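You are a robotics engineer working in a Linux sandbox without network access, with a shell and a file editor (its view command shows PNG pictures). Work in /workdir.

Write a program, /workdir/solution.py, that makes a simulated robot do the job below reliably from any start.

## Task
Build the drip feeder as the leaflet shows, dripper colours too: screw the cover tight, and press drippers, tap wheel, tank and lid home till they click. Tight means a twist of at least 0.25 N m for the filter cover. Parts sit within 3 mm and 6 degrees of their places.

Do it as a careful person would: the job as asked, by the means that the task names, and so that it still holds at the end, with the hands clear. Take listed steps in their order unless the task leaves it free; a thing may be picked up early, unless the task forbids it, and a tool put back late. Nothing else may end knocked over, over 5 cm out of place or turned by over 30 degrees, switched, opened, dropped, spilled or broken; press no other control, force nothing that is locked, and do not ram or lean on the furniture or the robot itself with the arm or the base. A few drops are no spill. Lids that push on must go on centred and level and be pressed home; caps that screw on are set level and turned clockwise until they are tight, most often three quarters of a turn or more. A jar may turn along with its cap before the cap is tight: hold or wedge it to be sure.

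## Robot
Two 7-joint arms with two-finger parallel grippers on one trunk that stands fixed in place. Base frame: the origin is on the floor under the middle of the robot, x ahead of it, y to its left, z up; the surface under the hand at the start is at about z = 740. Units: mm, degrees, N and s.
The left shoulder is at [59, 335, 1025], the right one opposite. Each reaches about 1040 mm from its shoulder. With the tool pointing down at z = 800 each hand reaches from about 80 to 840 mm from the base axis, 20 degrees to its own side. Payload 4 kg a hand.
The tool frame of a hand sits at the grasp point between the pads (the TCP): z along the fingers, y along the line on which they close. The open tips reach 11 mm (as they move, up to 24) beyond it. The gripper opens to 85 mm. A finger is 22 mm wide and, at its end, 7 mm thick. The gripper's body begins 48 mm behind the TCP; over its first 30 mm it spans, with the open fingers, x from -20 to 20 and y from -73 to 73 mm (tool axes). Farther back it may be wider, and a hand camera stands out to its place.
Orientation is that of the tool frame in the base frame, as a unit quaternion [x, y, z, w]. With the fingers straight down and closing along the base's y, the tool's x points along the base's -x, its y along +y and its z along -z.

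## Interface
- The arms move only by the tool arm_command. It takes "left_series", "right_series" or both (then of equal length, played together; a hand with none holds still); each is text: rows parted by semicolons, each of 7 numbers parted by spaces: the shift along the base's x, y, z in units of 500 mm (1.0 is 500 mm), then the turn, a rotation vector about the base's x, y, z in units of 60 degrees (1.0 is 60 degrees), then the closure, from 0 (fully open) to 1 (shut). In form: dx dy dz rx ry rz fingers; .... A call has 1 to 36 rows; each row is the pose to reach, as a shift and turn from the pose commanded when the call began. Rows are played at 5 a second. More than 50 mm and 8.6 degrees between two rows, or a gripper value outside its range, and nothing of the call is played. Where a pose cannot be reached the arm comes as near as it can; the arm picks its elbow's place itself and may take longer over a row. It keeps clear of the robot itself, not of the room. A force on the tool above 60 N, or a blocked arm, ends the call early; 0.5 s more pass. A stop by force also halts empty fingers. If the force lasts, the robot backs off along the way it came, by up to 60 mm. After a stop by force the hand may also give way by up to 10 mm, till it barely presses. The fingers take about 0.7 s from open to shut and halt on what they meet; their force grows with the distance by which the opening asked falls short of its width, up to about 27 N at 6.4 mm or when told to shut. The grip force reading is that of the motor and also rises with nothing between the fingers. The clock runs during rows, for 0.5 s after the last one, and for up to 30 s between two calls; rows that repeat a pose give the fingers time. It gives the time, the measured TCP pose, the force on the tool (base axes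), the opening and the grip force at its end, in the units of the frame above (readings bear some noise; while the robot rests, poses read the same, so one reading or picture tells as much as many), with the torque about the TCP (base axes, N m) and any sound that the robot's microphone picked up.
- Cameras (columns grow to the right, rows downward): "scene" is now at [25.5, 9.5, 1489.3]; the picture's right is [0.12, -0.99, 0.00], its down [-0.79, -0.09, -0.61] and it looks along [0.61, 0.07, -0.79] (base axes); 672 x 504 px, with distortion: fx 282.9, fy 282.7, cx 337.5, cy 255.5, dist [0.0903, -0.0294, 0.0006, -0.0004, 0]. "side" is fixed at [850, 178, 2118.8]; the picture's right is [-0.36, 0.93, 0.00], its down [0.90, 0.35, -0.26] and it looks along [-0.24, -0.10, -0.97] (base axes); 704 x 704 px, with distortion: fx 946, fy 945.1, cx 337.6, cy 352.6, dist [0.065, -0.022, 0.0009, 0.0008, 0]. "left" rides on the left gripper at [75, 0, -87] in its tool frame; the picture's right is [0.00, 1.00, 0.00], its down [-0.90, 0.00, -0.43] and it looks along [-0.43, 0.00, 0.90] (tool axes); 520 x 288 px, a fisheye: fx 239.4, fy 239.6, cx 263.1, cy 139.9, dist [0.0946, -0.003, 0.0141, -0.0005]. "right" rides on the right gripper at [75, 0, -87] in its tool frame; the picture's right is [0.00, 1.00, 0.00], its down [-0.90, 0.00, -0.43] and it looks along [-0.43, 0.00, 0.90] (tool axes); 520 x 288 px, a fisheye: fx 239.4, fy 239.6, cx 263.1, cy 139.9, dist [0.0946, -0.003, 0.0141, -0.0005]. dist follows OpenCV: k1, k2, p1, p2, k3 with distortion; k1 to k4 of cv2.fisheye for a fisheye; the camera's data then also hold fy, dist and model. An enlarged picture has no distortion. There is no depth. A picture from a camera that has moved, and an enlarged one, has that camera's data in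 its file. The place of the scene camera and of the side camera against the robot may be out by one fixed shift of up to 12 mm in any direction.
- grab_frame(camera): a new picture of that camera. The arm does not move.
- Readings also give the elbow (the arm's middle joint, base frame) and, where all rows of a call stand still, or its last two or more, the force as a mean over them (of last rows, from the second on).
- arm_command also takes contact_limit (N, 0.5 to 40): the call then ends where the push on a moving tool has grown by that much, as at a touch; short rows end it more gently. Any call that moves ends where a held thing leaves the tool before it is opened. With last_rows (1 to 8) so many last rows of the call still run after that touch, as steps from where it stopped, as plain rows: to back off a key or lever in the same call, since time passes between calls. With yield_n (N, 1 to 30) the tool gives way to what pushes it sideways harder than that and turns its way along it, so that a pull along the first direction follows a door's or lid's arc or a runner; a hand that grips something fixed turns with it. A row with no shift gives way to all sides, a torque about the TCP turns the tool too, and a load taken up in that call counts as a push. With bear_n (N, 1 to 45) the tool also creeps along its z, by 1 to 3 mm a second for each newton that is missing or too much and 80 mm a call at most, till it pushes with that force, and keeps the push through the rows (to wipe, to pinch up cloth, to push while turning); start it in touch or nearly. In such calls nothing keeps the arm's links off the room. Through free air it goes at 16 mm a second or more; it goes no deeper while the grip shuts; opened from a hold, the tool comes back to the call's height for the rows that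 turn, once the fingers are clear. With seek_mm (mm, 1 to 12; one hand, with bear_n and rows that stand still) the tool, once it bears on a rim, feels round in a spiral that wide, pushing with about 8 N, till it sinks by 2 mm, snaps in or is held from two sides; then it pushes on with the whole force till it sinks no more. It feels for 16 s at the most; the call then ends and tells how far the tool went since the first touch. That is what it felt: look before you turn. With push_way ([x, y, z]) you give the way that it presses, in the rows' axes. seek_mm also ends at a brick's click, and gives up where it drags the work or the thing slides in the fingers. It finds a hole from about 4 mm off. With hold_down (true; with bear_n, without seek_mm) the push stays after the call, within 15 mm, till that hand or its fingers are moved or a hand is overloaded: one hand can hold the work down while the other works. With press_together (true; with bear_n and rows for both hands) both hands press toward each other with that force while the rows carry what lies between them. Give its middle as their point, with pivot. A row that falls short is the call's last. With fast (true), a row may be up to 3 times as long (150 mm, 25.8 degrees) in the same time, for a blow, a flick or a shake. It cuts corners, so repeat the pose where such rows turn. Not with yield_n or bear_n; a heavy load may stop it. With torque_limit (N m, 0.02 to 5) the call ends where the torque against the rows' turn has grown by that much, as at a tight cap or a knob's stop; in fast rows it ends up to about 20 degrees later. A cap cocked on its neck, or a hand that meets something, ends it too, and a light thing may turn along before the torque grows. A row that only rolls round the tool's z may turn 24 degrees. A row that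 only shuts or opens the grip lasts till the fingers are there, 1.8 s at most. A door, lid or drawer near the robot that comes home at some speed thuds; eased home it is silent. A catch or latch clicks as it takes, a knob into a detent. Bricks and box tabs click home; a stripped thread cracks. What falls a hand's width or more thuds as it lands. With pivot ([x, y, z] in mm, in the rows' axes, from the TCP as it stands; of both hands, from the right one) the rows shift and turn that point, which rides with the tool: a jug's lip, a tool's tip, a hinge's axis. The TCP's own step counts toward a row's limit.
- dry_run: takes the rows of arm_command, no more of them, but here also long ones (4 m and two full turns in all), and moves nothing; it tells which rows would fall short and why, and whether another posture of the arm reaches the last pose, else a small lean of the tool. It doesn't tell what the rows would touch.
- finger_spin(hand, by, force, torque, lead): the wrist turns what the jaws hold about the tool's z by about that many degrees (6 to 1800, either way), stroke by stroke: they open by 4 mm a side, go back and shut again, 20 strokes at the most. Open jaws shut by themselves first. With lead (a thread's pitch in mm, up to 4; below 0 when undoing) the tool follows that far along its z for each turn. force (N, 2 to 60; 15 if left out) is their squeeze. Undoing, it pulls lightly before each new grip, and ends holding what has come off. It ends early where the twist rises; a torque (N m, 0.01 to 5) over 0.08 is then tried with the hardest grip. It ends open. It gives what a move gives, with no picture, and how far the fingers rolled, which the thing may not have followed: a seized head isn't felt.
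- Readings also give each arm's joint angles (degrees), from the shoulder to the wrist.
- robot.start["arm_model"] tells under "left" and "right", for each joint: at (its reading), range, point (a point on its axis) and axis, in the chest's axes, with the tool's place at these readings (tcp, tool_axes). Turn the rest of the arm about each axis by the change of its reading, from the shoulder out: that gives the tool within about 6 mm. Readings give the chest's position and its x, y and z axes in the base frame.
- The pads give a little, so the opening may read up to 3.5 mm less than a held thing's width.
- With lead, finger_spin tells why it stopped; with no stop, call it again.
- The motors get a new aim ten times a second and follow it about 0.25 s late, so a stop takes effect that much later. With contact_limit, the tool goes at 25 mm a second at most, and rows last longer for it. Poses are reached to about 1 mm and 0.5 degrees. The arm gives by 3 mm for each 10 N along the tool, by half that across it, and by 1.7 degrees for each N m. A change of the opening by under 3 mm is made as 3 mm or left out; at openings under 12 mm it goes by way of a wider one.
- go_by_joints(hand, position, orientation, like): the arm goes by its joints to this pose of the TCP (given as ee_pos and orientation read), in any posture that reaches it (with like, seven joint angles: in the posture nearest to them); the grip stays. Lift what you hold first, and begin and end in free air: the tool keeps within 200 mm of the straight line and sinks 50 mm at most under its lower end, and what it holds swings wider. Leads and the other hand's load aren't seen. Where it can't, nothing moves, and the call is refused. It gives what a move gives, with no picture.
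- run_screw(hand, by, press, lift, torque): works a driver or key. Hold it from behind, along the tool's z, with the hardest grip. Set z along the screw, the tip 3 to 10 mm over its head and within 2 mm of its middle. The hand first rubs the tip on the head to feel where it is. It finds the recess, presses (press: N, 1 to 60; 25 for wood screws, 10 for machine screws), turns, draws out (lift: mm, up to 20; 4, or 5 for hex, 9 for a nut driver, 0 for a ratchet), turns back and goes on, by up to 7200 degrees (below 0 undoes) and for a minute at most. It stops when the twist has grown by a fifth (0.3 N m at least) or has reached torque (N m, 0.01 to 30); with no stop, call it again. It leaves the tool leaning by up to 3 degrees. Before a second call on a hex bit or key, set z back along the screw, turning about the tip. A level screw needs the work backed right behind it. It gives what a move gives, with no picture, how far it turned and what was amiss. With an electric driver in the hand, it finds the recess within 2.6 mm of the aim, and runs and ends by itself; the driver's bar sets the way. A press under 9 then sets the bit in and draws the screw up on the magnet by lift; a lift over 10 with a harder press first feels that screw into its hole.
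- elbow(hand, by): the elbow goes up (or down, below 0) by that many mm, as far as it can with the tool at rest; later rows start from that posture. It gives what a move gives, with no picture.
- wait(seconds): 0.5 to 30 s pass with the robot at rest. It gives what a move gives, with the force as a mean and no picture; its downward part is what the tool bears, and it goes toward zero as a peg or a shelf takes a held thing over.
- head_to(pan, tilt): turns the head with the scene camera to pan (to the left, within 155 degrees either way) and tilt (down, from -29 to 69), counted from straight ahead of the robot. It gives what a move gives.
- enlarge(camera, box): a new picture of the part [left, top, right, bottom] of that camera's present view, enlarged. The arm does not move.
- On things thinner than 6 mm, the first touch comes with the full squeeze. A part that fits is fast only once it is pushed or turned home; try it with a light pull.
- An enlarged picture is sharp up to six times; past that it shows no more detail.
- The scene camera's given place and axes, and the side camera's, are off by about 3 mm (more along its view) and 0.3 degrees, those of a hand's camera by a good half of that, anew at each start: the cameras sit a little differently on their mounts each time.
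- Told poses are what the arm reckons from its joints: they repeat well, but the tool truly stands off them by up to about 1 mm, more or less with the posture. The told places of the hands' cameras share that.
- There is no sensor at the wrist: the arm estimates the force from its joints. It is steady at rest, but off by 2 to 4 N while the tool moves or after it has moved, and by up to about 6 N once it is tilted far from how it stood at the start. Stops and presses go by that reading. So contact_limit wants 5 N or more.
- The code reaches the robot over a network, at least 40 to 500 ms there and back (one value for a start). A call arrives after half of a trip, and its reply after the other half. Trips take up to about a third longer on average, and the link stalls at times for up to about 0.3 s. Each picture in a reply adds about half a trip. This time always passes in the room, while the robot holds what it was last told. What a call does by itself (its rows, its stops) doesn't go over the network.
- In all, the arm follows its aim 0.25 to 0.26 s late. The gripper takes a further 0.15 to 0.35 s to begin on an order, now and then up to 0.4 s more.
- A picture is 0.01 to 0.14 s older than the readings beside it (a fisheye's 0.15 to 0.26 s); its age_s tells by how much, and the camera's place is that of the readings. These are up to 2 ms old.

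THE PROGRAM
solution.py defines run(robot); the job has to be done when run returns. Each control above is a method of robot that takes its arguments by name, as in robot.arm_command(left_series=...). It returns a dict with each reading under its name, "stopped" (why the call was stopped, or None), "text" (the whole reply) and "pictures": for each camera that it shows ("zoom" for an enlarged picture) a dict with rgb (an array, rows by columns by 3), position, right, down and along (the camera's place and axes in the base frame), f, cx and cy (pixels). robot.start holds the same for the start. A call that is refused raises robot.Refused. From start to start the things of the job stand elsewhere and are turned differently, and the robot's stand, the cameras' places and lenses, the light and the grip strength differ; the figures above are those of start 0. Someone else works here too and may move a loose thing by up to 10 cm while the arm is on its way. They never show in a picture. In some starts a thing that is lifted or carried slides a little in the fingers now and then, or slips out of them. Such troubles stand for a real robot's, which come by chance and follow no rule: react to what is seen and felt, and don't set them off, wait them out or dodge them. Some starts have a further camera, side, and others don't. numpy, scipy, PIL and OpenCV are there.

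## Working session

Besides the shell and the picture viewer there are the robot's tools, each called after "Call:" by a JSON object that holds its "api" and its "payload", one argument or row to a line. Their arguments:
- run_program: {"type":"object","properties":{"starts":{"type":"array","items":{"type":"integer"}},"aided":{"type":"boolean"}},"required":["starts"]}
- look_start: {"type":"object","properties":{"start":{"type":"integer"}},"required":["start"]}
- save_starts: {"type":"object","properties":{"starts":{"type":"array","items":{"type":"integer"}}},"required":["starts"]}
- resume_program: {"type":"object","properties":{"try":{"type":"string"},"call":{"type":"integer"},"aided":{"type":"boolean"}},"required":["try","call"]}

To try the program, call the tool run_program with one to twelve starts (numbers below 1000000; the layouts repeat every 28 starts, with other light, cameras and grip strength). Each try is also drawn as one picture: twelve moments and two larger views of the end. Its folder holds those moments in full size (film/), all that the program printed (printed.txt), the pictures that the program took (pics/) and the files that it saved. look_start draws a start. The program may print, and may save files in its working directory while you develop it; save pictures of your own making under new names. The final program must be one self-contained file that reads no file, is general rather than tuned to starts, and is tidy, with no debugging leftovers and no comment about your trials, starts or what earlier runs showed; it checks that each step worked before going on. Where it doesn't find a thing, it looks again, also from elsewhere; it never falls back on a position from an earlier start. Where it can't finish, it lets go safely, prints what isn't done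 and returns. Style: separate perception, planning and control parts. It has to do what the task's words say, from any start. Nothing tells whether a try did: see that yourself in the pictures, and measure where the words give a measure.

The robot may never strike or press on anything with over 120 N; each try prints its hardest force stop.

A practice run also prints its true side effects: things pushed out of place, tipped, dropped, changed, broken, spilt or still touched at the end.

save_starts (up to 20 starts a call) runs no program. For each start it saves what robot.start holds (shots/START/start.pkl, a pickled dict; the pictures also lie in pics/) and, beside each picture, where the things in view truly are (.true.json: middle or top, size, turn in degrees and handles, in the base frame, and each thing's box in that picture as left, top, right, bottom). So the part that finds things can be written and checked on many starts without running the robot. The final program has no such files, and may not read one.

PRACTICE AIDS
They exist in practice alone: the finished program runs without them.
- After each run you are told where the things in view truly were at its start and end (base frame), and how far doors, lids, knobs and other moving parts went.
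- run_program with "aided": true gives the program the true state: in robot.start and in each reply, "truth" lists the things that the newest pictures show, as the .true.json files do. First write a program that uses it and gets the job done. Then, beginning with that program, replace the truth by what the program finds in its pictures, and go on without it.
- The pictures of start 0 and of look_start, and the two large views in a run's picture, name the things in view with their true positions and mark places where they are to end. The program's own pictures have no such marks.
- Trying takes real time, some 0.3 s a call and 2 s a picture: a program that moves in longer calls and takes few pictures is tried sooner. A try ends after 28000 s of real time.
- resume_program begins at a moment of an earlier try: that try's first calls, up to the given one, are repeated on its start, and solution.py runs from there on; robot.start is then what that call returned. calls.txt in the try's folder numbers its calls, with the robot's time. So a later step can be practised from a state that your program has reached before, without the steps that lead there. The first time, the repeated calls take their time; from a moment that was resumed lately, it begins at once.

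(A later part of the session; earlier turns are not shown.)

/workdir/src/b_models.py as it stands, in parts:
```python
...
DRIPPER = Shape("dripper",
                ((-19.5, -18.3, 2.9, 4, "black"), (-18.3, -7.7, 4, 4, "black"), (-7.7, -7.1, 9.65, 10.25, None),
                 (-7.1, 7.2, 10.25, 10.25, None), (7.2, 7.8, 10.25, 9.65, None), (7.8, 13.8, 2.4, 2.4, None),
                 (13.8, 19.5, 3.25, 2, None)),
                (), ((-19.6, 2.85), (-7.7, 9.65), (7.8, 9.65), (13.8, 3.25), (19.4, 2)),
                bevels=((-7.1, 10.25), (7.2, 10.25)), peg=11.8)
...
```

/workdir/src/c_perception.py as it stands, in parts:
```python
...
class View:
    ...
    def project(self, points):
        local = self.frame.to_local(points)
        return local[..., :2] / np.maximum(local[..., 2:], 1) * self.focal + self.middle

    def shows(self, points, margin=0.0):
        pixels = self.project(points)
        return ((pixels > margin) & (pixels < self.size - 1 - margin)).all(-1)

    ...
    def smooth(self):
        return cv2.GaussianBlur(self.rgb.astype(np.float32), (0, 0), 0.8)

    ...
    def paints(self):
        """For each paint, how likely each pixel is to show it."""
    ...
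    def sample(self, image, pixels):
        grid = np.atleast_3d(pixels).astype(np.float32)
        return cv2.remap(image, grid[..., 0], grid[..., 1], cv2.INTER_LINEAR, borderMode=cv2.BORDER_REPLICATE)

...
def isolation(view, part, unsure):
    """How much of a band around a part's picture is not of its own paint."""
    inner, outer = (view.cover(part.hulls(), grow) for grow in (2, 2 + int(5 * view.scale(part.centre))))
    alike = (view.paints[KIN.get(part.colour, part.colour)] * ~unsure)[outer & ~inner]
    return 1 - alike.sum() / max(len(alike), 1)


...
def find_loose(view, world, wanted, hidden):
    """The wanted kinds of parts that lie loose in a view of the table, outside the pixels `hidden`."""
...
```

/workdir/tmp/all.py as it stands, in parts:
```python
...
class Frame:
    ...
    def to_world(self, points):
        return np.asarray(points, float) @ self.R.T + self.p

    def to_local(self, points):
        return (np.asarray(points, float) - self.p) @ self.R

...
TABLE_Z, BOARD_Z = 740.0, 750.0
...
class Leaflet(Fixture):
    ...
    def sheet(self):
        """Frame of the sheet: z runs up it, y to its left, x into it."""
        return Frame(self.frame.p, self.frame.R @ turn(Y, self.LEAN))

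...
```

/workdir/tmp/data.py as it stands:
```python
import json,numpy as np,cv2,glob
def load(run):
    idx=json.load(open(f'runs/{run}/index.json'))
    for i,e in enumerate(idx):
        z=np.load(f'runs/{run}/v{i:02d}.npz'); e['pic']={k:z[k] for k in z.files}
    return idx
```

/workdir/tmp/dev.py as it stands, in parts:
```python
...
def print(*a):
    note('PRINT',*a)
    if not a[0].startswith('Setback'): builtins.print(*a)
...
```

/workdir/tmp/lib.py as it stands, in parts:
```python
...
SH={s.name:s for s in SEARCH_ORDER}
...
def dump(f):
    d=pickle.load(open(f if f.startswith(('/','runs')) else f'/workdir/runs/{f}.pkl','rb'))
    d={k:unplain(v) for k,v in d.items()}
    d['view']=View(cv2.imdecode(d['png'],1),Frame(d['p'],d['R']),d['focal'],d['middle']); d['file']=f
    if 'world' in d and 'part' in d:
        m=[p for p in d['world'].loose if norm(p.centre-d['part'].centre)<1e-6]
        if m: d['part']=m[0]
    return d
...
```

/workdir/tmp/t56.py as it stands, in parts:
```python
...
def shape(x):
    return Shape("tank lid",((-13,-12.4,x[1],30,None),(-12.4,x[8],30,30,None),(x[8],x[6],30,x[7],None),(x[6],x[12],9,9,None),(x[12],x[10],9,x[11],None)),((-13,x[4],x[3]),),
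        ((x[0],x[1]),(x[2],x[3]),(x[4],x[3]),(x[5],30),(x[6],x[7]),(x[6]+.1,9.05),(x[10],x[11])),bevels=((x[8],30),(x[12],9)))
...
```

```bash
cd /workdir && cat runs/033_start317/printed.txt | head -40; python3 -c "
import cv2
a=cv2.imread('runs/033_start317/d000.jpg');print(a.shape)
b=cv2.imread('runs/033_start317/d081.jpg');print(b.shape)
cv2.imwrite('tmp/a.png',cv2.resize(a,None,fx=1400/a.shape[1],fy=1400/a.shape[1],interpolation=cv2.INTER_AREA))
"; grep -n "survey [0-9]*/12" runs/03[13]_start*/log.txt | cut -c1-150
```

```text
The drip feeder is built.
(977, 1899, 3)
(756, 967, 3)
runs/031_start300/log.txt:11: d0 survey 12/12 27s [71, 70, 89, 83, 78, 74, 79, 76, 77, 81, 68, 75]
runs/031_start301/log.txt:13: d0 survey 12/12 23s [76, 72, 82, 76, 78, 74, 77, 67, 58, 80, 79, 77]
runs/031_start302/log.txt:11: d0 survey 12/12 30s [90, 74, 83, 81, 86, 79, 82, 73, 77, 77, 82, 68]
runs/031_start303/log.txt:11: d0 survey 12/12 30s [74, 74, 87, 74, 83, 73, 80, 71, 81, 76, 83, 59]
runs/031_start304/log.txt:12: d0 survey 12/12 26s [70, 60, 85, 82, 76, 72, 76, 70, 80, 74, 78, 69]
runs/031_start305/log.txt:11: d0 survey 12/12 29s [82, 81, 87, 72, 87, 74, 78, 75, 57, 66, 70, 67]
runs/031_start305/log.txt:27: d2 survey 12/12 29s [90, 77, 89, 73, 88, 76, 78, 75, 57, 66, 70, 67]
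runs/031_start306/log.txt:12: d0 survey 12/12 28s [89, 86, 94, 70, 72, 57, 83, 78, 86, 74, 57, 52]
runs/031_start307/log.txt:10: d0 survey 12/12 20s [75, 72, 84, 84, 87, 72, 84, 77, 78, 78, 67, 75]
runs/031_start307/log.txt:29: d2 survey 12/12 22s [81, 72, 85, 82, 87, 73, 84, 78, 78, 78, 79, 77]
runs/031_start307/log.txt:44: d4 survey 11/12 18s [82, 72, 86, 83, 74, 81, 77, 79, 75, 78, 76]
runs/031_start307/log.txt:93: d18 survey 11/12 12s [81, 72, 82, 56, 74, 84, 77, 78, 78, 80, 76]
runs/031_start308/log.txt:11: d0 survey 12/12 24s [82, 67, 92, 86, 86, 67, 85, 75, 86, 84, 75, 80]
runs/031_start309/log.txt:12: d0 survey 12/12 19s [92, 85, 90, 76, 85, 85, 82, 67, 85, 76, 80, 77]
runs/031_start310/log.txt:8: d0 survey 12/12 20s [82, 79, 91, 74, 83, 76, 76, 68, 87, 80, 76, 68]
runs/031_start310/log.txt:24: d2 survey 12/12 21s [83, 49, 88, 75, 76, 76, 75, 68, 86, 81, 75, 64]
runs/031_start311/log.txt:8: d0 survey 12/12 24s [88, 81, 88, 71, 84, 73, 79, 59, 80, 80, 73, 70]
runs/031_start311/log.txt:20: d2 survey 12/12 26s [89, 87, 88, 71, 82, 72, 80, 59, 80, 83, 73, 70]
runs/033_start312/log.txt:8: d0 survey 12/12 28s [87, 75, 73, 70, 83, 79, 80, 75, 88, 77, 64, 74]
runs/033_start313/log.txt:12: d0 survey 12/12 19s [85, 84, 91, 65, 66, 63, 79, 75, 84, 69, 64, 72]
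runs/033_start313/log.txt:31: d2 survey 12/12 22s [85, 84, 83, 65, 67, 64, 80, 74, 84, 67, 63, 73]
runs/033_start314/log.txt:11: d0 survey 12/12 27s [88, 79, 80, 79, 83, 81, 79, 70, 81, 80, 84, 67]
runs/033_start315/log.txt:12: d0 survey 12/12 21s [86, 72, 85, 84, 81, 81, 77, 55, 80, 83, 67, 76]
runs/033_start316/log.txt:10: d0 survey 12/12 30s [71, 70, 87, 85, 85, 63, 75, 74, 87, 79, 62, 72]
runs/033_start316/log.txt:27: d2 survey 12/12 29s [69, 69, 91, 72, 86, 64, 76, 72, 88, 79, 62, 72]
runs/033_start316/log.txt:43: d4 survey 11/12 25s [71, 70, 91, 72, 64, 75, 73, 87, 79, 63, 72]
runs/033_start317/log.txt:10: d0 survey 11/12 30s [77, 75, 89, 88, 86, 82, 81, 78, 70, 78, 78]
runs/033_start318/log.txt:11: d0 survey 12/12 24s [66, 63, 80, 80, 87, 79, 84, 72, 79, 82, 78, 72]
runs/033_start319/log.txt:11: d0 survey 12/12 21s [93, 87, 83, 81, 84, 74, 78, 77, 77, 76, 61, 68]
runs/033_start319/log.txt:27: d2 survey 12/12 20s [93, 88, 82, 76, 85, 66, 78, 76, 78, 76, 61, 67]
runs/033_start320/log.txt:12: d0 survey 11/12 21s [67, 83, 81, 83, 70, 80, 74, 87, 75, 68, 71]
runs/033_start321/log.txt:11: d0 survey 12/12 28s [88, 76, 84, 83, 84, 79, 84, 78, 74, 82, 76, 65]
runs/033_start322/log.txt:11: d0 survey 12/12 26s [77, 76, 83, 75, 80, 77, 84, 78, 71, 83, 72, 73]
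runs/033_start323/log.txt:12: d0 survey 12/12 28s [84, 80, 86, 76, 78, 62, 83, 63, 84, 66, 58, 66]
```

View /workdir/tmp/a.png

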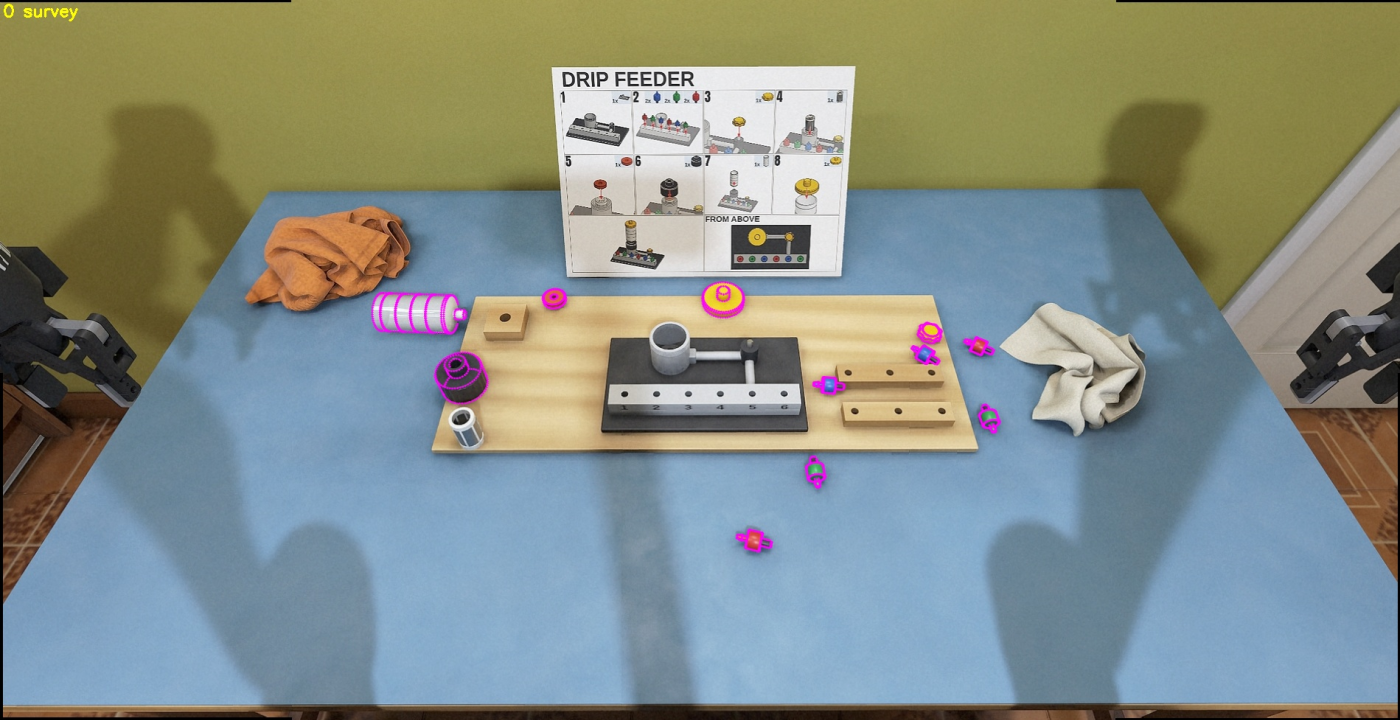

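```bash
cd /workdir && cat > tmp/t1.py <<'E'
exec(open('/workdir/tmp/lib.py').read())
for f in sys.argv[1:]:
    d=dump(f); v,w=d['view'],d['world']
    wanted=[(SH[s],c) for s,c in d['wanted']]
    _f=fit_in_box
    def fit_in_box(view,world,shape,colour,low,high,unsure,blockers,expected=None):
        r=_f(view,world,shape,colour,low,high,unsure,blockers,expected)
        if shape is not DRIPPER: print('  try',shape.name,low,high,r and (r.centre,r.axis,round(r.score,2),round(isolation(view,r,unsure),2)))
        return r
    r=find_loose(v,w,wanted,False)
    fit_in_box=_f
    print(f,[(p.name,round(p.score,2)) for p in r])
    print([(t['name'],t['centre']) for t in d['truth'] if 'screen' in t['name']])
    cv2.imwrite('tmp/g_%s.png'%f.split('/')[0],(v.paints['grey']*255).astype(np.uint8))
E
python3 tmp/t1.py 033_start317/d000 033_start320/d000; sed -n 1,200p src/b_models.py | grep -n "SEARCH_ORDER\|SCREEN\|COLOURS" 
```

```text
  try tank lid [954 384] [1009  430] (array([704.56, -18.44, 762.99]), array([-0.,  0.,  1.]), np.float64(0.81), np.float32(1.0))
  try tank lid [1246  439] [1276  464] (array([ 593.53, -297.08,  789.7 ]), array([-0.27, -0.54,  0.8 ]), np.float64(0.26), np.float32(1.0))
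  try tap wheel [1246  438] [1276  465] (array([ 640.16, -307.55,  757.  ]), array([-0.,  0.,  1.]), np.float64(0.78), np.float32(1.0))
  try orange seal [738 394] [766 417] (array([703.54, 228.65, 756.51]), array([-0., -0.,  1.]), np.float64(0.7), np.float32(1.0))
  try orange seal [339 393] [359 410] (array([731.3 , 662.75, 755.87]), array([-0.8 , -0.61,  0.  ]), np.float64(0.35), np.float32(0.64))
  try filter cover [594 480] [653 546] (array([555.44, 328.22, 774.45]), array([-0., -0.,  1.]), np.float64(0.78), np.float32(1.0))
  try feed tank [505 398] [631 451] (array([668.22, 408.76, 766.64]), array([ 0.04,  1.  , -0.  ]), np.float64(0.8), np.float32(0.96))
  try feed tank [960 960] [1060  977] (array([140.63,  -8.67, 766.77]), array([-0.,  1.,  0.]), np.float64(0.71), np.float32(0.28))
  try feed tank [644 401] [734 418] (array([602.89, 274.16, 796.75]), array([ 1.  ,  0.06, -0.  ]), np.float64(0.25), np.float32(0.54))
  try feed tank [1222  545] [1275  570] (array([ 463.58, -181.53,  808.48]), array([-0.23,  0.24,  0.94]), np.float64(0.3), np.float32(0.48))
  try feed tank [1276  487] [1301  530] (array([ 572.27, -240.02,  792.55]), array([ 0.88, -0.08,  0.47]), np.float64(0.34), np.float32(0.39))
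  try feed tank [630 435] [660 467] (array([561.14, 270.43, 776.76]), array([ 0.91,  0.4 , -0.  ]), np.float64(0.28), np.float32(0.43))
  try feed tank [586 602] [630 615] (array([481.76, 250.29, 784.12]), array([ 0.85, -0.01,  0.53]), np.float64(0.41), np.float32(0.44))
  try filter screen [930 961] [1069  977] (array([156.6 , -33.15, 754.87]), array([ 0., -1.,  0.]), np.float64(0.74), np.float32(0.42))
  try filter screen [644 402] [737 420] (array([666.91, 220.74, 778.9 ]), array([-0.17, -0.2 ,  0.96]), np.float64(0.31), np.float32(0.49))
  try filter screen [1270  467] [1308  545] (array([ 605.38, -290.11,  775.98]), array([-0.,  0.,  1.]), np.float64(0.27), np.float32(0.43))
  try filter screen [629 431] [676 469] (array([635.89, 326.56, 764.88]), array([ 1.  ,  0.01, -0.  ]), np.float64(0.34), np.float32(0.79))
  try filter screen [852 956] [910 977] (array([155.96,  71.44, 769.31]), array([-0.31,  0.01,  0.95]), np.float64(0.5), np.float32(0.68))
  try filter screen [707 961] [732 977] (array([152.28, 156.54, 754.87]), array([-0.11, -0.99, -0.  ]), np.float64(0.64), np.float32(0.41))
  try filter screen [1234  532] [1266  542] (array([ 501.05, -222.89,  776.46]), array([0.83, 0.  , 0.55]), np.float64(0.39), np.float32(0.45))
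033_start317/d000 [('blue dripper', np.float64(0.77)), ('blue dripper', np.float64(0.75)), ('green dripper', np.float64(0.89)), ('green dripper', np.float64(0.88)), ('red dripper', np.float64(0.86)), ('red dripper', np.float64(0.82)), ('tank lid', np.float64(0.81)), ('tap wheel', np.float64(0.78)), ('orange seal', np.float64(0.7)), ('filter cover', np.float64(0.78)), ('feed tank', np.float64(0.78))]
[('filter screen', [474.0, 301.0, 776.0])]
  try tank lid [720 391] [778 439] (array([696.69, 252.56, 762.97]), array([0., 0., 1.]), np.float64(0.8), np.float32(0.99))
  try tank lid [1183  382] [1212  406] (array([ 704.88, -239.88,  781.97]), array([ 0.83, -0.18,  0.53]), np.float64(0.29), np.float32(0.99))
  try tap wheel [1183  382] [1213  406] (array([ 724.9 , -234.24,  756.99]), array([ 0., -0.,  1.]), np.float64(0.74), np.float32(0.99))
  try orange seal [926 346] [954 370] (array([779.97,  50.24, 756.5 ]), array([-0., -0.,  1.]), np.float64(0.87), np.float32(1.0))
  try orange seal [544 273] [556 289] (array([929.97, 550.82, 753.4 ]), array([-0.78,  0.25,  0.57]), np.float64(0.44), np.float32(0.35))
  try filter cover [105 454] [198 556] (array([577.11, 826.17, 769.03]), array([-1.  , -0.05, -0.  ]), np.float64(0.54), np.float32(0.61))
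  try filter cover [579 428] [635 483] (array([629.58, 378.67, 774.46]), array([-0., -0.,  1.]), np.float64(0.76), np.float32(0.99))
  try feed tank [700 237] [752 326] (array([893.32, 309.88, 766.71]), array([ 0.99,  0.1 , -0.  ]), np.float64(0.72), np.float32(0.95))
  try feed tank [921 518] [956 551] (array([498.54,  72.33, 789.2 ]), array([ 0.27,  0.88, -0.4 ]), np.float64(0.25), np.float32(0.89))
  try filter screen [921 518] [957 576] (array([520.29,  41.07, 765.95]), array([-0., -0.,  1.]), np.float64(0.76), np.float32(0.93))
  try filter screen [917 320] [970 326] (array([803.66,  51.54, 764.89]), array([ 1.  ,  0.06, -0.  ]), np.float64(0.25), np.float32(0.89))
  try filter screen [842 321] [890 327] (array([848.57,  92.18, 769.29]), array([-0.2 , -0.21,  0.96]), np.float64(0.28), np.float32(0.87))
  try filter screen [917 794] [931 813] (array([290.36,  50.96, 761.86]), array([-0.96,  0.  , -0.29]), np.float64(0.22), np.float32(0.77))
  try filter screen [974 319] [1006  326] (array([869.94,  -9.8 , 758.63]), array([ 0.1 ,  0.98, -0.18]), np.float64(0.24), np.float32(0.68))
  try filter screen [912 744] [922 762] None
  try filter screen [897 321] [912 327] (array([848.88,  92.55, 769.33]), array([-0.21, -0.23,  0.95]), np.float64(0.27), np.float32(0.88))
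033_start320/d000 [('blue dripper', np.float64(0.67)), ('green dripper', np.float64(0.83)), ('green dripper', np.float64(0.81)), ('red dripper', np.float64(0.83)), ('red dripper', np.float64(0.7)), ('tank lid', np.float64(0.8)), ('tap wheel', np.float64(0.74)), ('orange seal', np.float64(0.87)), ('filter cover', np.float64(0.75)), ('feed tank', np.float64(0.68)), ('filter screen', np.float64(0.71))]
[('filter screen', [521.0, 41.0, 766.0])]
129:SCREEN = Shape("filter screen",
155:COLOURS = {WHEEL: "yellow", SCREEN: "grey", SEAL: "orange", COVER: "black", TANK: "grey", LID: "yellow"}
156:DRIPPER_COLOURS = ("red", "green", "blue")
157:SEARCH_ORDER = (DRIPPER, LID, WHEEL, SEAL, COVER, TANK, SCREEN)   # the plainest to tell come first
174:    SCREEN: Fitting(((18, 26, 0),), ((35, 45, 42),), 44),
```

```bash
cd /workdir && python3 -c "
import cv2,numpy as np,sys
exec(open('/workdir/tmp/lib.py').read())
d=dump('033_start317/d000'); v=d['view']
a=v.rgb[350:700,480:1400,::-1]; g=cv2.cvtColor((v.paints['grey'][350:700,480:1400]*255).astype(np.uint8),cv2.COLOR_GRAY2BGR)
cv2.imwrite('tmp/a.png',cv2.resize(np.vstack([a,g]),None,fx=1.5,fy=1.5))
for p in [(560,600),(450,700),(580,630),(690,410),(800,300),(590,1450)]:
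    r,g,b=np.log(v.smooth[p]+10); print(p,v.smooth[p],r-g,b-g,max(r,g,b))
"; sed -n 95,200p src/b_models.py
```

```text
(560, 600) [186.44 170.61 132.55] 0.08401728 -0.23663425 5.2803535
(450, 700) [169.52 131.91  82.48] 0.23510027 -0.42818737 5.1902986
(580, 630) [186.52 195.48 204.48] -0.04458809 0.042885303 5.3682218
(690, 410) [112.4  150.56 185.97] -0.2713585 0.19932175 5.277975
(800, 300) [ 91.86 119.47 139.99] -0.23985147 0.14716148 5.0105953
(590, 1450) [ 64.95  88.63 113.16] -0.27452135 0.22213793 4.813517
    lobes: int = 0      # how many lobes its widest section has

    @property
    def half(self):
        return self.sections[-1][1]

    @property
    def radius(self):
        return max(max(section[2:4]) for section in self.sections)

    @property
    def size(self):
        """No point of it lies farther from its middle."""
        return np.hypot(self.half, self.radius)

    @property
    def long(self):
        return self.half > self.radius

    def width_at(self, height):
        return 2 * max(max(r0, r1) for low, high, r0, r1, _ in self.sections if low <= height <= high)


DRIPPER = Shape("dripper",
                ((-19.5, -18.3, 2.9, 4, "black"), (-18.3, -7.7, 4, 4, "black"), (-7.7, -7.1, 9.65, 10.25, None),
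                 (-7.1, 7.2, 10.25, 10.25, None), (7.2, 7.8, 10.25, 9.65, None), (7.8, 13.8, 2.4, 2.4, None),
                 (13.8, 19.5, 3.25, 2, None)),
                (), ((-19.6, 2.85), (-7.7, 9.65), (7.8, 9.65), (13.8, 3.25), (19.4, 2)),
                bevels=((-7.1, 10.25), (7.2, 10.25)), peg=11.8)
WHEEL = Shape("tap wheel",
              ((-7, -3.2, 7.8, 8, None), (-3.2, 3.7, 16, 16, None), (3.7, 7, 12, 11.3, None)),
              ((-7, 3, 4.5),),
              ((-6.1, 4.5), (-7.4, 5.5), (-7.4, 7.4), (-3.2, 15.95), (3.7, 15.95), (6.8, 11.3)),
              bevels=((-6.7, 8),), rests=(0, 180), lobes=8)
SCREEN = Shape("filter screen",
               ((-26, -18, 15, 15, None), (-18, 18, 13.5, 13.5, None), (18, 26, 15, 15, None)),
               ((-26, 26, 11),), ((-25.9, 14.9), (-26, 11), (-18, 14.9), (18, 14.9), (25.9, 14.9), (26, 11)))
SEAL = Shape("orange seal",
             ((-6.5, -5, 8.9, 10.4, None), (-5, -1.4, 10.4, 10.4, None), (-1.4, 5.7, 16, 16, None),
              (5.7, 6.5, 16, 15.3, None)),
             ((-6.5, 6.5, 5),), ((-6.5, 5), (-6.5, 8.9), (-5, 10.4), (-1.5, 10.5), (-1.1, 15.9), (6.5, 15.3), (6.5, 5)),
             bevels=((5.7, 16),))
COVER = Shape("filter cover",
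              ((-24.5, 8, 29.3, 29.3, None), (8, 9.65, 29.05, 29.05, None), (9.65, 24.5, 13, 13, None)),
              ((-24.5, 5.25, 27), (10, 24.5, 7.5)),
              ((-24.6, 29.2), (-24.1, 27), (5.25, 27), (5.5, 4.9), (9.6, 28.9), (9.75, 13.05),
               (24.6, 13.05), (23.6, 7.5)),
              bevels=((8, 29.3),), rests=(0, 90, 137, 180))
TANK = Shape("feed tank",
             ((-59.5, -47.5, 6.9, 6.9, None), (-47.5, -40.5, 10, 27, None), (-40.5, 59.5, 27, 27, None)),
             ((-39.5, 59.5, 25), (-44, -39.5, 10)),
             ((-59.4, 5.5), (-47.5, 6.9), (-44, 3.75), (-39.5, 25), (-40.4, 27), (-37, 27), (59.5, 27), (59.5, 25),
              *((mark + side, 27) for mark in (-14.9, 6.2, 27.3, 48.4) for side in (-0.5, 0.5))), peg=12)
LID = Shape("tank lid",
            ((-13, -12.4, 29.8, 30, None), (-12.4, -2.4, 30, 30, None), (-2.4, -1, 30, 29.3, None),
             (-1, 11.6, 9, 9, None), (11.6, 13, 9, 8, None)),
            ((-13, -4, 27.45),),
            ((-12.8, 29.8), (-12.2, 27.45), (-4, 27.45), (-4.3, 30), (-1, 29.3), (-0.9, 9.05), (13.1, 8)),
            bevels=((-2.4, 30), (11.6, 9)), rests=(0, 147, 180))

COLOURS = {WHEEL: "yellow", SCREEN: "grey", SEAL: "orange", COVER: "black", TANK: "grey", LID: "yellow"}
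DRIPPER_COLOURS = ("red", "green", "blue")
SEARCH_ORDER = (DRIPPER, LID, WHEEL, SEAL, COVER, TANK, SCREEN)   # the plainest to tell come first


@dataclass(frozen=True)
class Fitting:
    """Where a kind of part may be gripped and how it goes in."""
    bands: tuple           # (from, to, cost) of the stretches of its side that the pads may take
    places: tuple          # of its middle when it is home, in the feeder's frame
    entry: float           # how far above its place it would come to rest on its mate's rim
    clicks: bool = False   # it is pressed home till it clicks
    thread: float = 0.0    # how far it is screwed down
    soft: bool = False     # it has to be held lightly to stay round


FITTINGS = {   # in the leaflet's order
    DRIPPER: Fitting(((-7.7, 7.8, 0),), tuple((-40, 100 - 40 * i, 43.7) for i in range(6)), 11.8, clicks=True),
    WHEEL: Fitting(((-3.2, 3.7, 0),), ((35, -60, 47),), 10, clicks=True),
    SCREEN: Fitting(((18, 26, 0),), ((35, 45, 42),), 44),
    SEAL: Fitting(((-1.4, 6.5, 0),), ((35, 45, 69.4),), 5.1, soft=True),
    COVER: Fitting(((-10, 8, 0), (10, 24.5, 1)), ((35, 45, 70),), 14.5, thread=9.3),
    TANK: Fitting(((-25, 5, 0.3), (-5, 25, 0), (15, 45, 0.3)), ((35, 45, 141),), 13, clicks=True),
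    LID: Fitting(((-1, 13, 0), (-13, -1, 1)), ((35, 45, 204),), 9.5, clicks=True),
}


@dataclass(eq=False)
class Part:
    shape: Shape
    colour: str
    centre: np.ndarray
    axis: np.ndarray
    spoke: np.ndarray = field(default_factory=lambda: heading(10))   # towards one of its lobes
    score: float = 0.0
    squash: np.ndarray = field(default_factory=lambda: np.zeros(3))  # the share of its width that it gives

    @property
    def kind(self):
        return self.shape, self.colour

    @property
    def name(self):
        return f"{self.colour} dripper" if self.shape is DRIPPER else self.shape.name

    def at(self, height):
```

View /workdir/tmp/a.png

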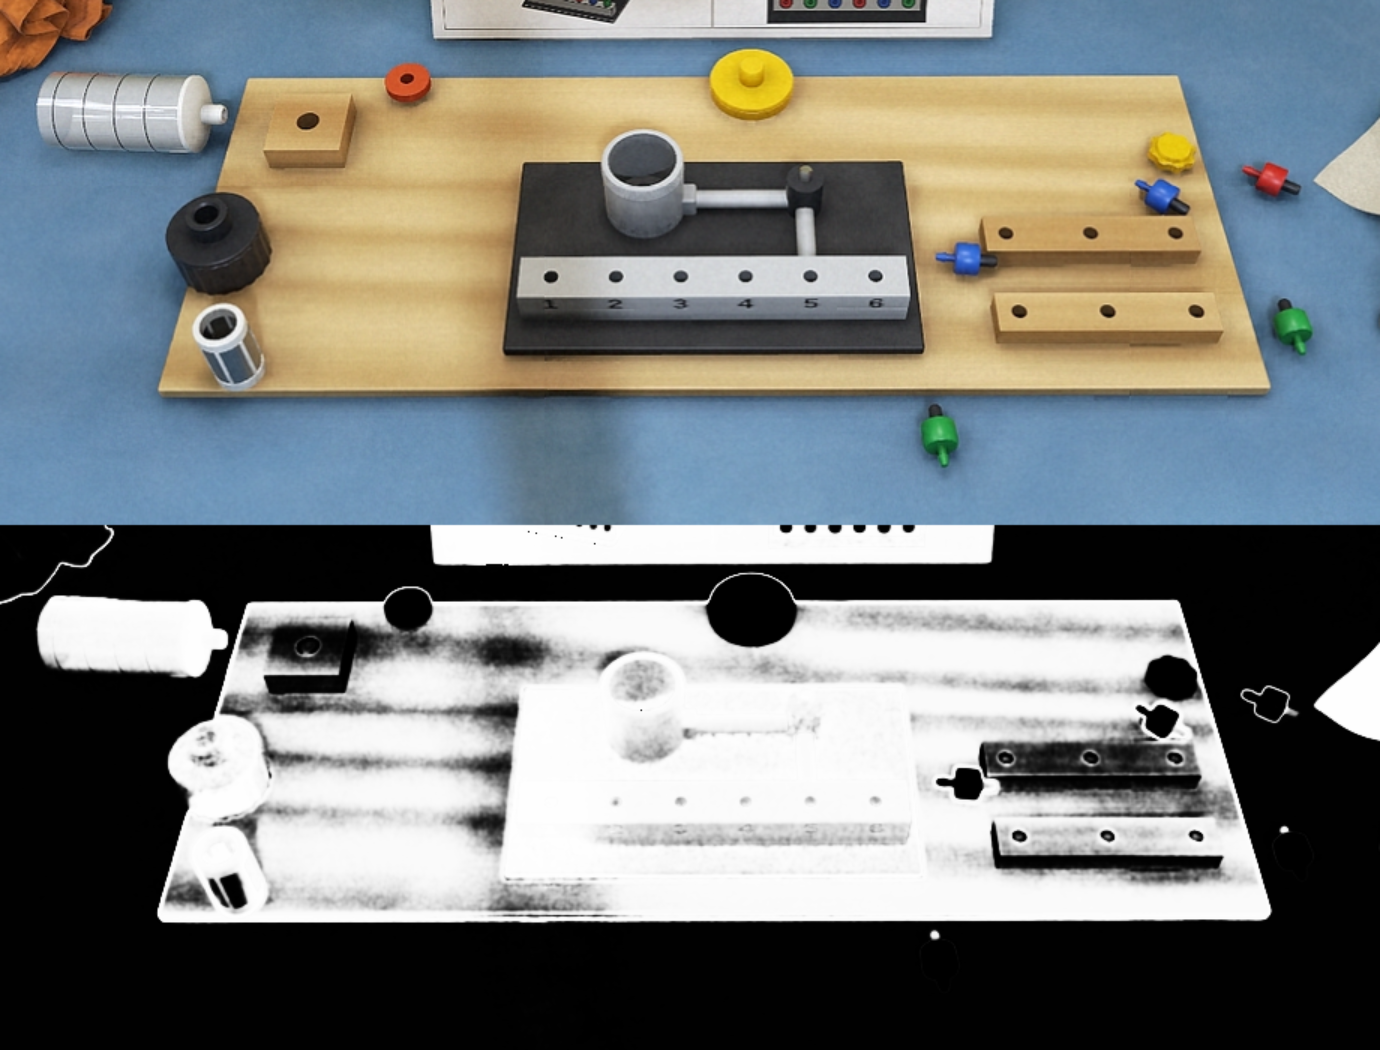

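```bash
cd /workdir && ls -d runs/*/d000.pkl | cut -d/ -f2 | tr '\n' ' '; echo; ls shots | tr '\n' ' '; echo; cat src/f_control.py; nproc; df -h /workdir | tail -1
```

```text
011_start14 011_start4 014_start0 014_start21 014_start24 016_start14 016_start21 016_start24 016_start5 018_start1 018_start10 018_start11 018_start15 018_start17 018_start18 018_start2 018_start3 018_start5 018_start6 018_start9 019_start0 019_start12 019_start13 019_start4 019_start7 019_start8 020_start12 020_start13 020_start16 020_start7 021_start57 021_start59 021_start65 021_start71 021_start72 021_start75 021_start76 021_start78 021_start79 021_start81 021_start82 021_start83 022_start75 022_start82 023_start71 023_start75 023_start81 023_start82 024_start100 024_start101 024_start102 024_start103 024_start104 024_start105 024_start106 024_start107 024_start108 024_start109 024_start110 024_start111 027_start221 030_start238 031_start300 031_start301 031_start302 031_start303 031_start304 031_start305 031_start306 031_start307 031_start308 031_start309 031_start310 031_start311 032_start304 033_start312 033_start313 033_start314 033_start315 033_start316 033_start317 033_start318 033_start319 033_start320 033_start321 033_start322 033_start323 
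0 1 10 1000 1001 1002 1003 1004 1005 1006 1007 1008 1009 1010 1011 1012 1013 1014 1015 1016 1017 1018 1019 11 12 13 14 15 16 17 18 19 2 20 21 22 23 24 25 26 27 3 4 5 6 7 8 9 


# ----------------------------------------------------------------------------------------
# Control: the link to the robot, the cameras and the motions of one arm
# ----------------------------------------------------------------------------------------

class Trouble(Exception):
    """A step that did not work and may be tried again."""
    weight = 1   # how many setbacks it counts for


class NoWay(Trouble):
    """A hand cannot get to a pose."""


class NoGrasp(Trouble):
    """The next part is not to be found, or no hand can take it."""
    weight = 4


class Link:
    """Calls the robot and keeps its newest readings."""

    def __init__(self, robot):
        self.robot = robot
        self.readings = dict(robot.start)
        self.clicks = 0   # how often a part was heard to snap in
        self.pops = 0     # and to spring out again

    def call(self, name, **arguments):
        try:
            reply = getattr(self.robot, name)(**arguments)
        except self.robot.Refused as refusal:
            raise Trouble(f"{name} was refused: {refusal}") from refusal
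        self.readings.update(reply)
        sounds = " ".join(re.findall(r"^heard:(.*)", reply["text"], re.MULTILINE))
        self.clicks += len(re.findall("snap|click", sounds))
        self.pops += sounds.count("pop")
        return reply

    @property
    def latched(self):
        """How many parts are snapped in, by what was heard."""
        return self.clicks - self.pops


class Camera:
    """Takes enlarged pictures. `correction` is how far it truly sits from its told place on its carrier."""

    def __init__(self, link, name, picture, carrier):
        self.link, self.name, self.carrier = link, name, carrier
        self.whole = View.of(picture)
        self.mount = carrier().inverse() @ self.whole.frame
        self.fisheye, self.distortion = picture.get("model") == "fisheye", picture.get("dist", (0, 0))[:2]
        self.correction = np.zeros(3)

    def pixels(self, points):
        """Where points show in the whole, distorted picture."""
        local = (self.carrier() @ self.mount).to_local(points)
        radius = norm(local[..., :2])[..., None] + 1e-9
        spread = np.arctan2(radius, local[..., 2:])
        spread = spread if self.fisheye else np.tan(np.minimum(spread, 0.95))
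        bent = spread * (1 + self.distortion[0] * spread ** 2 + self.distortion[1] * spread ** 4)
        return self.whole.middle + self.whole.focal * bent * local[..., :2] / radius

    def sees(self, points):
        pixels = self.pixels(points)
        return ((pixels > 0) & (pixels < self.whole.size)).all()

    def enlarge(self, middle, half):
        half = half * min(1, *((self.whole.size / 2 - 0.1) / half))
        middle = np.clip(middle, half + 0.05, self.whole.size - half - 0.05)
        reply = self.link.call("enlarge", camera=self.name, box=np.r_[middle - half, middle + half].tolist())
        view = View.of(reply["pictures"]["zoom"])
        view.frame = view.frame.shifted(self.carrier().R @ self.correction)
        return view

    def look(self, points):
        """A square picture that just holds these points."""
        pixels = self.pixels(points)
        return self.enlarge((pixels.min(0) + pixels.max(0)) / 2, np.full(2, max(*np.ptp(pixels, axis=0), 48) / 2))

    def scan(self, points, columns=3, rows=2):
        """A large picture of these points, put together from tiles."""
        pixels = np.clip(self.pixels(points), 0, self.whole.size)
        low, high = pixels.min(0), pixels.max(0)
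        half = self.whole.size * (0.53 * (high - low) / (columns, rows) / self.whole.size).max()
        step = (high - low) / (columns, rows)
        return View.mosaic([self.enlarge(low + (vec(column, row) + 0.5) * step, half)
                            for row in range(rows) for column in range(columns)])


class Arm:
    """One arm with its gripper and its camera."""

    FULL_OPENING = 85.2
    MOST_ROWS = 34   # of a call's 36, two are kept for coming to rest

    def __init__(self, link, name):
        self.link, self.name = link, name
        chest = Frame(vec(*link.readings["chest position"]), np.array(link.readings["chest axes"]).T)
        self.model = ArmModel(link.readings["arm_model"][name], chest)
        self.camera = Camera(link, name, link.robot.start["pictures"][name], lambda: self.tool)
        self.asked_opening = self.FULL_OPENING
        self.load = None   # the part in the fingers, in the tool frame

    def reading(self, key):
        return np.array(self.link.readings[f"{self.name}_{key}"], float)

    @property
    def tool(self):
        return Frame(self.reading("ee_pos"), Rotation.from_quat(self.reading("orientation")).as_matrix())

    @property
    def joints(self):
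        return self.reading("joint angles")

    @property
    def opening(self):
        return float(self.reading("opening"))

    @property
    def gripper(self):
        return Gripper(self.tool, self.opening)

    @property
    def gripping(self):
        return self.opening > self.asked_opening + 1

    @property
    def held(self):
        return self.load.moved(self.tool)

    def series(self, poses):
        """The rows that lead through these poses, as the argument of a call."""
        tool, closure = self.tool, 1 - self.asked_opening / self.FULL_OPENING
        rows = [(*(pose.p - tool.p) / 500, *rotvec(pose.R @ tool.R.T) / 60, closure) for pose in poses]
        return {f"{self.name}_series": ";".join(" ".join(f"{v:.6f}" for v in row) for row in rows)}

    def one_call(self, poses):
        """As many of the poses as one call can hold: its turns count from its start, up to half a turn."""
        angles = turn_between(np.array([pose.R for pose in poses[:self.MOST_ROWS]]), self.tool.R)
        return poses[:np.argmax(np.r_[angles > 165, True])]

    def can_play(self, poses):
        return "fall short" not in self.link.call("dry_run", **self.series(self.one_call(poses)))["text"]

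    def play(self, poses, **options):
        """One call. A stop is trouble unless the options ask for one; then it is told.

        Fingers that lose their load open at once, so that they seize nothing else.
        """
        load, opening = self.load, self.opening
        stopped = self.link.call("arm_command", **self.series(poses), **options)["stopped"]
        if load and (not self.gripping or stopped and self.opening < opening - 2.5):
            self.release(opening + 2 * FINGER_ROOM)
            raise Trouble(f"the {load.name} has slipped out of the fingers")
        if stopped and not options:
            raise Trouble(f"the {self.name} arm was {stopped}")
        return bool(stopped)

    def move(self, target, step=25.0, **options):
        """Go straight to a pose, `step` mm a row, easing out at the end."""
        shift, spin = target.p - self.tool.p, rotvec(target.R @ self.tool.R.T)
        count = int(np.clip(np.ceil(max(norm(shift) / step, norm(spin) / 6)), 1, self.MOST_ROWS))
        shares = np.r_[np.arange(1, count) / count, 1 - 0.3 / count, 1]
        return self.play([Frame(self.tool.p + s * shift, turns(s * spin) @ self.tool.R) for s in shares], **options)

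    def feel_to(self, target, step=5.0):
        """Go straight to a pose, but stop at a touch. Tells whether the hand got there."""
        return not self.move(target, step, contact_limit=8) or norm(self.tool.p - target.p) < 3

    def shift(self, by, step=25.0, **options):
        return self.move(self.tool.shifted(by), step, **options)

    def press(self, force, **options):
        self.play([self.tool] * 8, bear_n=force, push_way=[0, 0, -1], **options)

    def set_fingers(self, opening):
        self.asked_opening = float(np.clip(opening, 0, self.FULL_OPENING))
        self.link.call("arm_command", **self.series([self.tool] * 3))

    def release(self, opening):
        self.load = None
        self.set_fingers(opening)

    def spin(self, degrees, torque, pitch):
        """Turn a cap clockwise; tells how far the fingers rolled and whether the twist rose to `torque`."""
        text = self.link.call("finger_spin", hand=self.name, by=degrees, force=60, torque=torque, lead=pitch)["text"]
        self.asked_opening = self.opening
        rolled = re.search(r"fingers rolled: (-?[\d.]+)", text)
        return float(rolled[1]) if rolled else 0.0, "rose to the torque asked for" in text
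2
/dev/vda        252G   26G   56G  32% /
```

```bash
cd /workdir && cat > tmp/t2.py <<'E'
exec(open('/workdir/tmp/lib.py').read())
import os
def tones(v,pts):
    px=v.project(pts); ok=v.shows(pts,2); px=px[ok].astype(int)
    if len(px)<30: return np.full(3,np.nan)
    c=v.smooth[px[:,1],px[:,0]]; l=np.log(c+10)
    return np.median(np.c_[l[:,0]-l[:,1],l[:,2]-l[:,1],l.max(1)],0)
out={}
seen=set()
for f in sorted(glob.glob('runs/*/d000.pkl'))[::-1]:
    s=int(f.split('start')[1].split('/')[0])
    if s in seen: continue
    try: d=dump(f)
    except Exception as e: continue
    if d['tag']!='survey': continue
    seen.add(s)
    v,w=d['view'],d['world']
    bp=w.board.frame.to_world([(x,y,0) for x in range(-100,101,10) for y in list(range(-320,-150,10))+list(range(150,320,10))])
    tp=np.array([(x,y,TABLE_Z) for x in range(200,900,20) for y in range(-600,600,20)],float)
    tp=tp[(np.abs(w.board.frame.to_local(tp)[:,:2])>(140,360)).any(1)]
    lf=w.leaflet.sheet.to_world([(0,y,z) for y in range(-200,200,10) for z in range(10,290,10)])
    out[s]=np.r_[tones(v,tp),tones(v,bp),tones(v,lf)]
    g=v.sample(v.paints['grey'],v.project(bp)[None]).mean()
    print(s,out[s],round(float(g),2))
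A=np.array(list(out.values())); print(A.mean(0),A.std(0)); print(np.corrcoef(A[:,[0,3,6]].T),np.corrcoef(A[:,[1,4,7]].T))
E
python3 tmp/t2.py
```

```text
323 [-0.16  0.04  4.85  0.26 -0.56  5.27  0.08 -0.11  5.37] 0.02
322 [-0.2   0.12  4.81  0.26 -0.47  5.21  0.06 -0.06  5.27] 0.11
321 [-0.26  0.11  5.08  0.18 -0.47  5.35 -0.   -0.06  5.41] 0.24
320 [-0.19  0.05  4.75  0.27 -0.55  5.23  0.07 -0.11  5.32] 0.03
319 [-0.21  0.08  4.93  0.24 -0.5   5.31  0.06 -0.09  5.34] 0.12
318 [-0.21  0.1   4.93  0.25 -0.5   5.27  0.04 -0.07  5.41] 0.09
317 [-0.26  0.19  5.2   0.14 -0.37  5.37  0.    0.    5.37] 0.69
316 [-0.18  0.03  4.72  0.29 -0.57  5.19  0.08 -0.15  5.21] 0.08
315 [-0.17  0.06  5.09  0.26 -0.53  5.55  0.   -0.09  5.57] 0.1
314 [-0.2   0.11  4.95  0.24 -0.48  5.3   0.06 -0.07  5.33] 0.1
313 [-0.18  0.05  4.84  0.25 -0.53  5.28  0.06 -0.1   5.39] 0.08
312 [-0.18  0.04  4.93  0.22 -0.54  5.31  0.06 -0.12  5.33] 0.07
304 [-0.2   0.12  5.04  0.21 -0.48  5.36  0.04 -0.04  5.45] 0.17
311 [-0.22  0.12  5.03  0.2  -0.46  5.24  0.03 -0.05  5.38] 0.31
310 [-0.18  0.09  4.72  0.27 -0.52  5.09  0.07 -0.08  5.18] 0.03
309 [-0.2   0.09  4.79  0.25 -0.51  5.17  0.06 -0.09  5.19] 0.08
308 [-0.16  0.08  4.98  0.25 -0.49  5.39  0.09 -0.1   5.41] 0.07
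307 [-0.18  0.11  4.91  0.27 -0.48  5.31  0.08 -0.08  5.28] 0.06
306 [-0.13  0.01  4.79  0.3  -0.6   5.26  0.1  -0.14  5.33] 0.05
305 [-0.27  0.12  4.92  0.21 -0.48  5.19  0.01 -0.06  5.33] 0.13
303 [-0.24  0.11  4.96  0.19 -0.46  5.33  0.03 -0.06  5.34] 0.22
302 [-0.22  0.12  4.94  0.24 -0.45  5.27  0.06 -0.06  5.26] 0.16
301 [-0.18  0.06  4.88  0.26 -0.53  5.32  0.07 -0.1   5.4 ] 0.13
300 [-0.19  0.1   4.97  0.23 -0.48  5.31  0.07 -0.08  5.33] 0.12
238 [-0.24  0.14  5.06  0.19 -0.44  5.37  0.03 -0.05  5.41] 0.31
221 [-0.19  0.06  4.82  0.27 -0.56  5.25  0.07 -0.11  5.32] 0.01
111 [-0.23  0.12  4.94  0.24 -0.46  5.29  0.04 -0.06  5.31] 0.12
110 [-0.2   0.05  5.19  0.21 -0.54  5.51  0.01 -0.08  5.56] 0.11
109 [-0.22  0.07  4.91  0.2  -0.53  5.22  0.03 -0.08  5.31] 0.08
108 [-0.24  0.14  5.02  0.2  -0.46  5.29  0.02 -0.04  5.4 ] 0.26
107 [-0.2   0.08  4.89  0.24 -0.49  5.34  0.07 -0.09  5.34] 0.06
106 [-0.15  0.07  4.91  0.29 -0.53  5.34  0.09 -0.12  5.37] 0.04
105 [-0.17  0.05  4.82  0.29 -0.55  5.31  0.08 -0.11  5.39] 0.12
104 [-0.19  0.08  4.9   0.28 -0.52  5.3   0.08 -0.1   5.32] 0.05
103 [-0.25  0.08  4.82  0.21 -0.51  5.22  0.02 -0.1   5.23] 0.09
102 [-0.16  0.01  4.8   0.29 -0.6   5.31  0.09 -0.18  5.3 ] 0.0
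101 [-0.22  0.08  4.93  0.21 -0.5   5.3   0.04 -0.1   5.31] 0.1
100 [-0.25  0.1   4.88  0.23 -0.49  5.28  0.04 -0.11  5.25] 0.09
82 [-0.2   0.08  4.85  0.27 -0.52  5.17  0.06 -0.09  5.3 ] 0.08
75 [-0.24  0.12  4.72  0.19 -0.46  5.08  0.03 -0.06  5.09] 0.21
83 [-0.2   0.08  5.04  0.21 -0.5   5.4   0.06 -0.1   5.38] 0.09
81 [-0.2   0.09  4.89  0.23 -0.52  5.26  0.04 -0.08  5.33] 0.06
79 [-0.2   0.06  4.83  0.26 -0.52  5.31  0.06 -0.12  5.32] 0.03
78 [-0.17  0.09  5.15  0.23 -0.49  5.5   0.07 -0.09  5.49] 0.11
76 [-0.16  0.05  4.89  0.24 -0.55  5.29  0.08 -0.12  5.31] 0.04
72 [-0.24  0.13  4.88  0.23 -0.45  5.24  0.05 -0.08  5.21] 0.18
71 [-0.2   0.07  4.91  0.22 -0.53  5.28  0.03 -0.09  5.37] 0.05
65 [-0.24  0.09  5.06  0.18 -0.49  5.35  0.03 -0.08  5.37] 0.17
59 [-0.23  0.09  4.89  0.23 -0.51  5.2   0.03 -0.08  5.33] 0.18
57 [-0.19  0.11  4.95  0.27 -0.47  5.27  0.08 -0.07  5.3 ] 0.11
7 [-0.17  0.06  4.91  0.24 -0.52  5.36  0.07 -0.09  5.46] 0.09
16 [-0.23  0.1   4.81  0.23 -0.49  5.2   0.05 -0.12  5.18] 0.09
13 [-0.17  0.07  4.94  0.28 -0.52  5.36  0.09 -0.11  5.39] 0.09
12 [-0.22  0.1   4.81  0.25 -0.49  5.23  0.04 -0.06  5.34] 0.1
8 [-0.18  0.05  5.03  0.21 -0.52  5.41  0.06 -0.1   5.45] 0.13
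4 [-0.14  0.05  4.89  0.29 -0.55  5.34  0.1  -0.12  5.35] 0.05
0 [-0.19  0.07  4.81  0.28 -0.52  5.27  0.08 -0.13  5.26] 0.04
9 [-0.2   0.07  4.95  0.24 -0.52  5.34  0.06 -0.11  5.35] 0.06
6 [-0.23  0.1   4.89  0.22 -0.5   5.23  0.02 -0.08  5.26] 0.09
5 [-0.24  0.12  4.92  0.23 -0.47  5.26  0.03 -0.05  5.37] 0.19
3 [-0.17  0.06  4.82  0.3  -0.53  5.21  0.1  -0.11  5.35] 0.13
2 [-0.19  0.09  5.06  0.22 -0.5   5.42  0.05 -0.07  5.48] 0.08
18 [-0.24  0.07  4.96  0.18 -0.51  5.31  0.03 -0.11  5.29] 0.09
17 [-0.19  0.05  4.89  0.23 -0.54  5.32  0.06 -0.13  5.32] 0.04
15 [-0.19  0.08  4.75  0.29 -0.55  5.1   0.06 -0.1   5.22] 0.01
11 [-0.18  0.03  4.95  0.24 -0.56  5.37  0.07 -0.14  5.4 ] 0.09
10 [-0.19  0.07  4.95  0.21 -0.51  5.28  0.05 -0.08  5.4 ] 0.12
1 [-0.23  0.09  4.86  0.24 -0.51  5.18  0.04 -0.09  5.22] 0.09
24 [-0.24  0.11  4.83  0.22 -0.48  5.19  0.03 -0.06  5.31] 0.16
21 [-0.21  0.1   4.75  0.26 -0.51  5.15  0.05 -0.09  5.23] 0.14
14 [-0.26  0.14  5.02  0.22 -0.44  5.36  0.02 -0.05  5.41] 0.23
[-0.2   0.08  4.91  0.24 -0.51  5.29  0.05 -0.09  5.34] [0.03 0.03 0.11 0.03 0.04 0.09 0.02 0.03 0.08]
[[1.   0.72 0.82]
 [0.72 1.   0.78]
 [0.82 0.78 1.  ]] [[1.   0.96 0.89]
 [0.96 1.   0.86]
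 [0.89 0.86 1.  ]]
```

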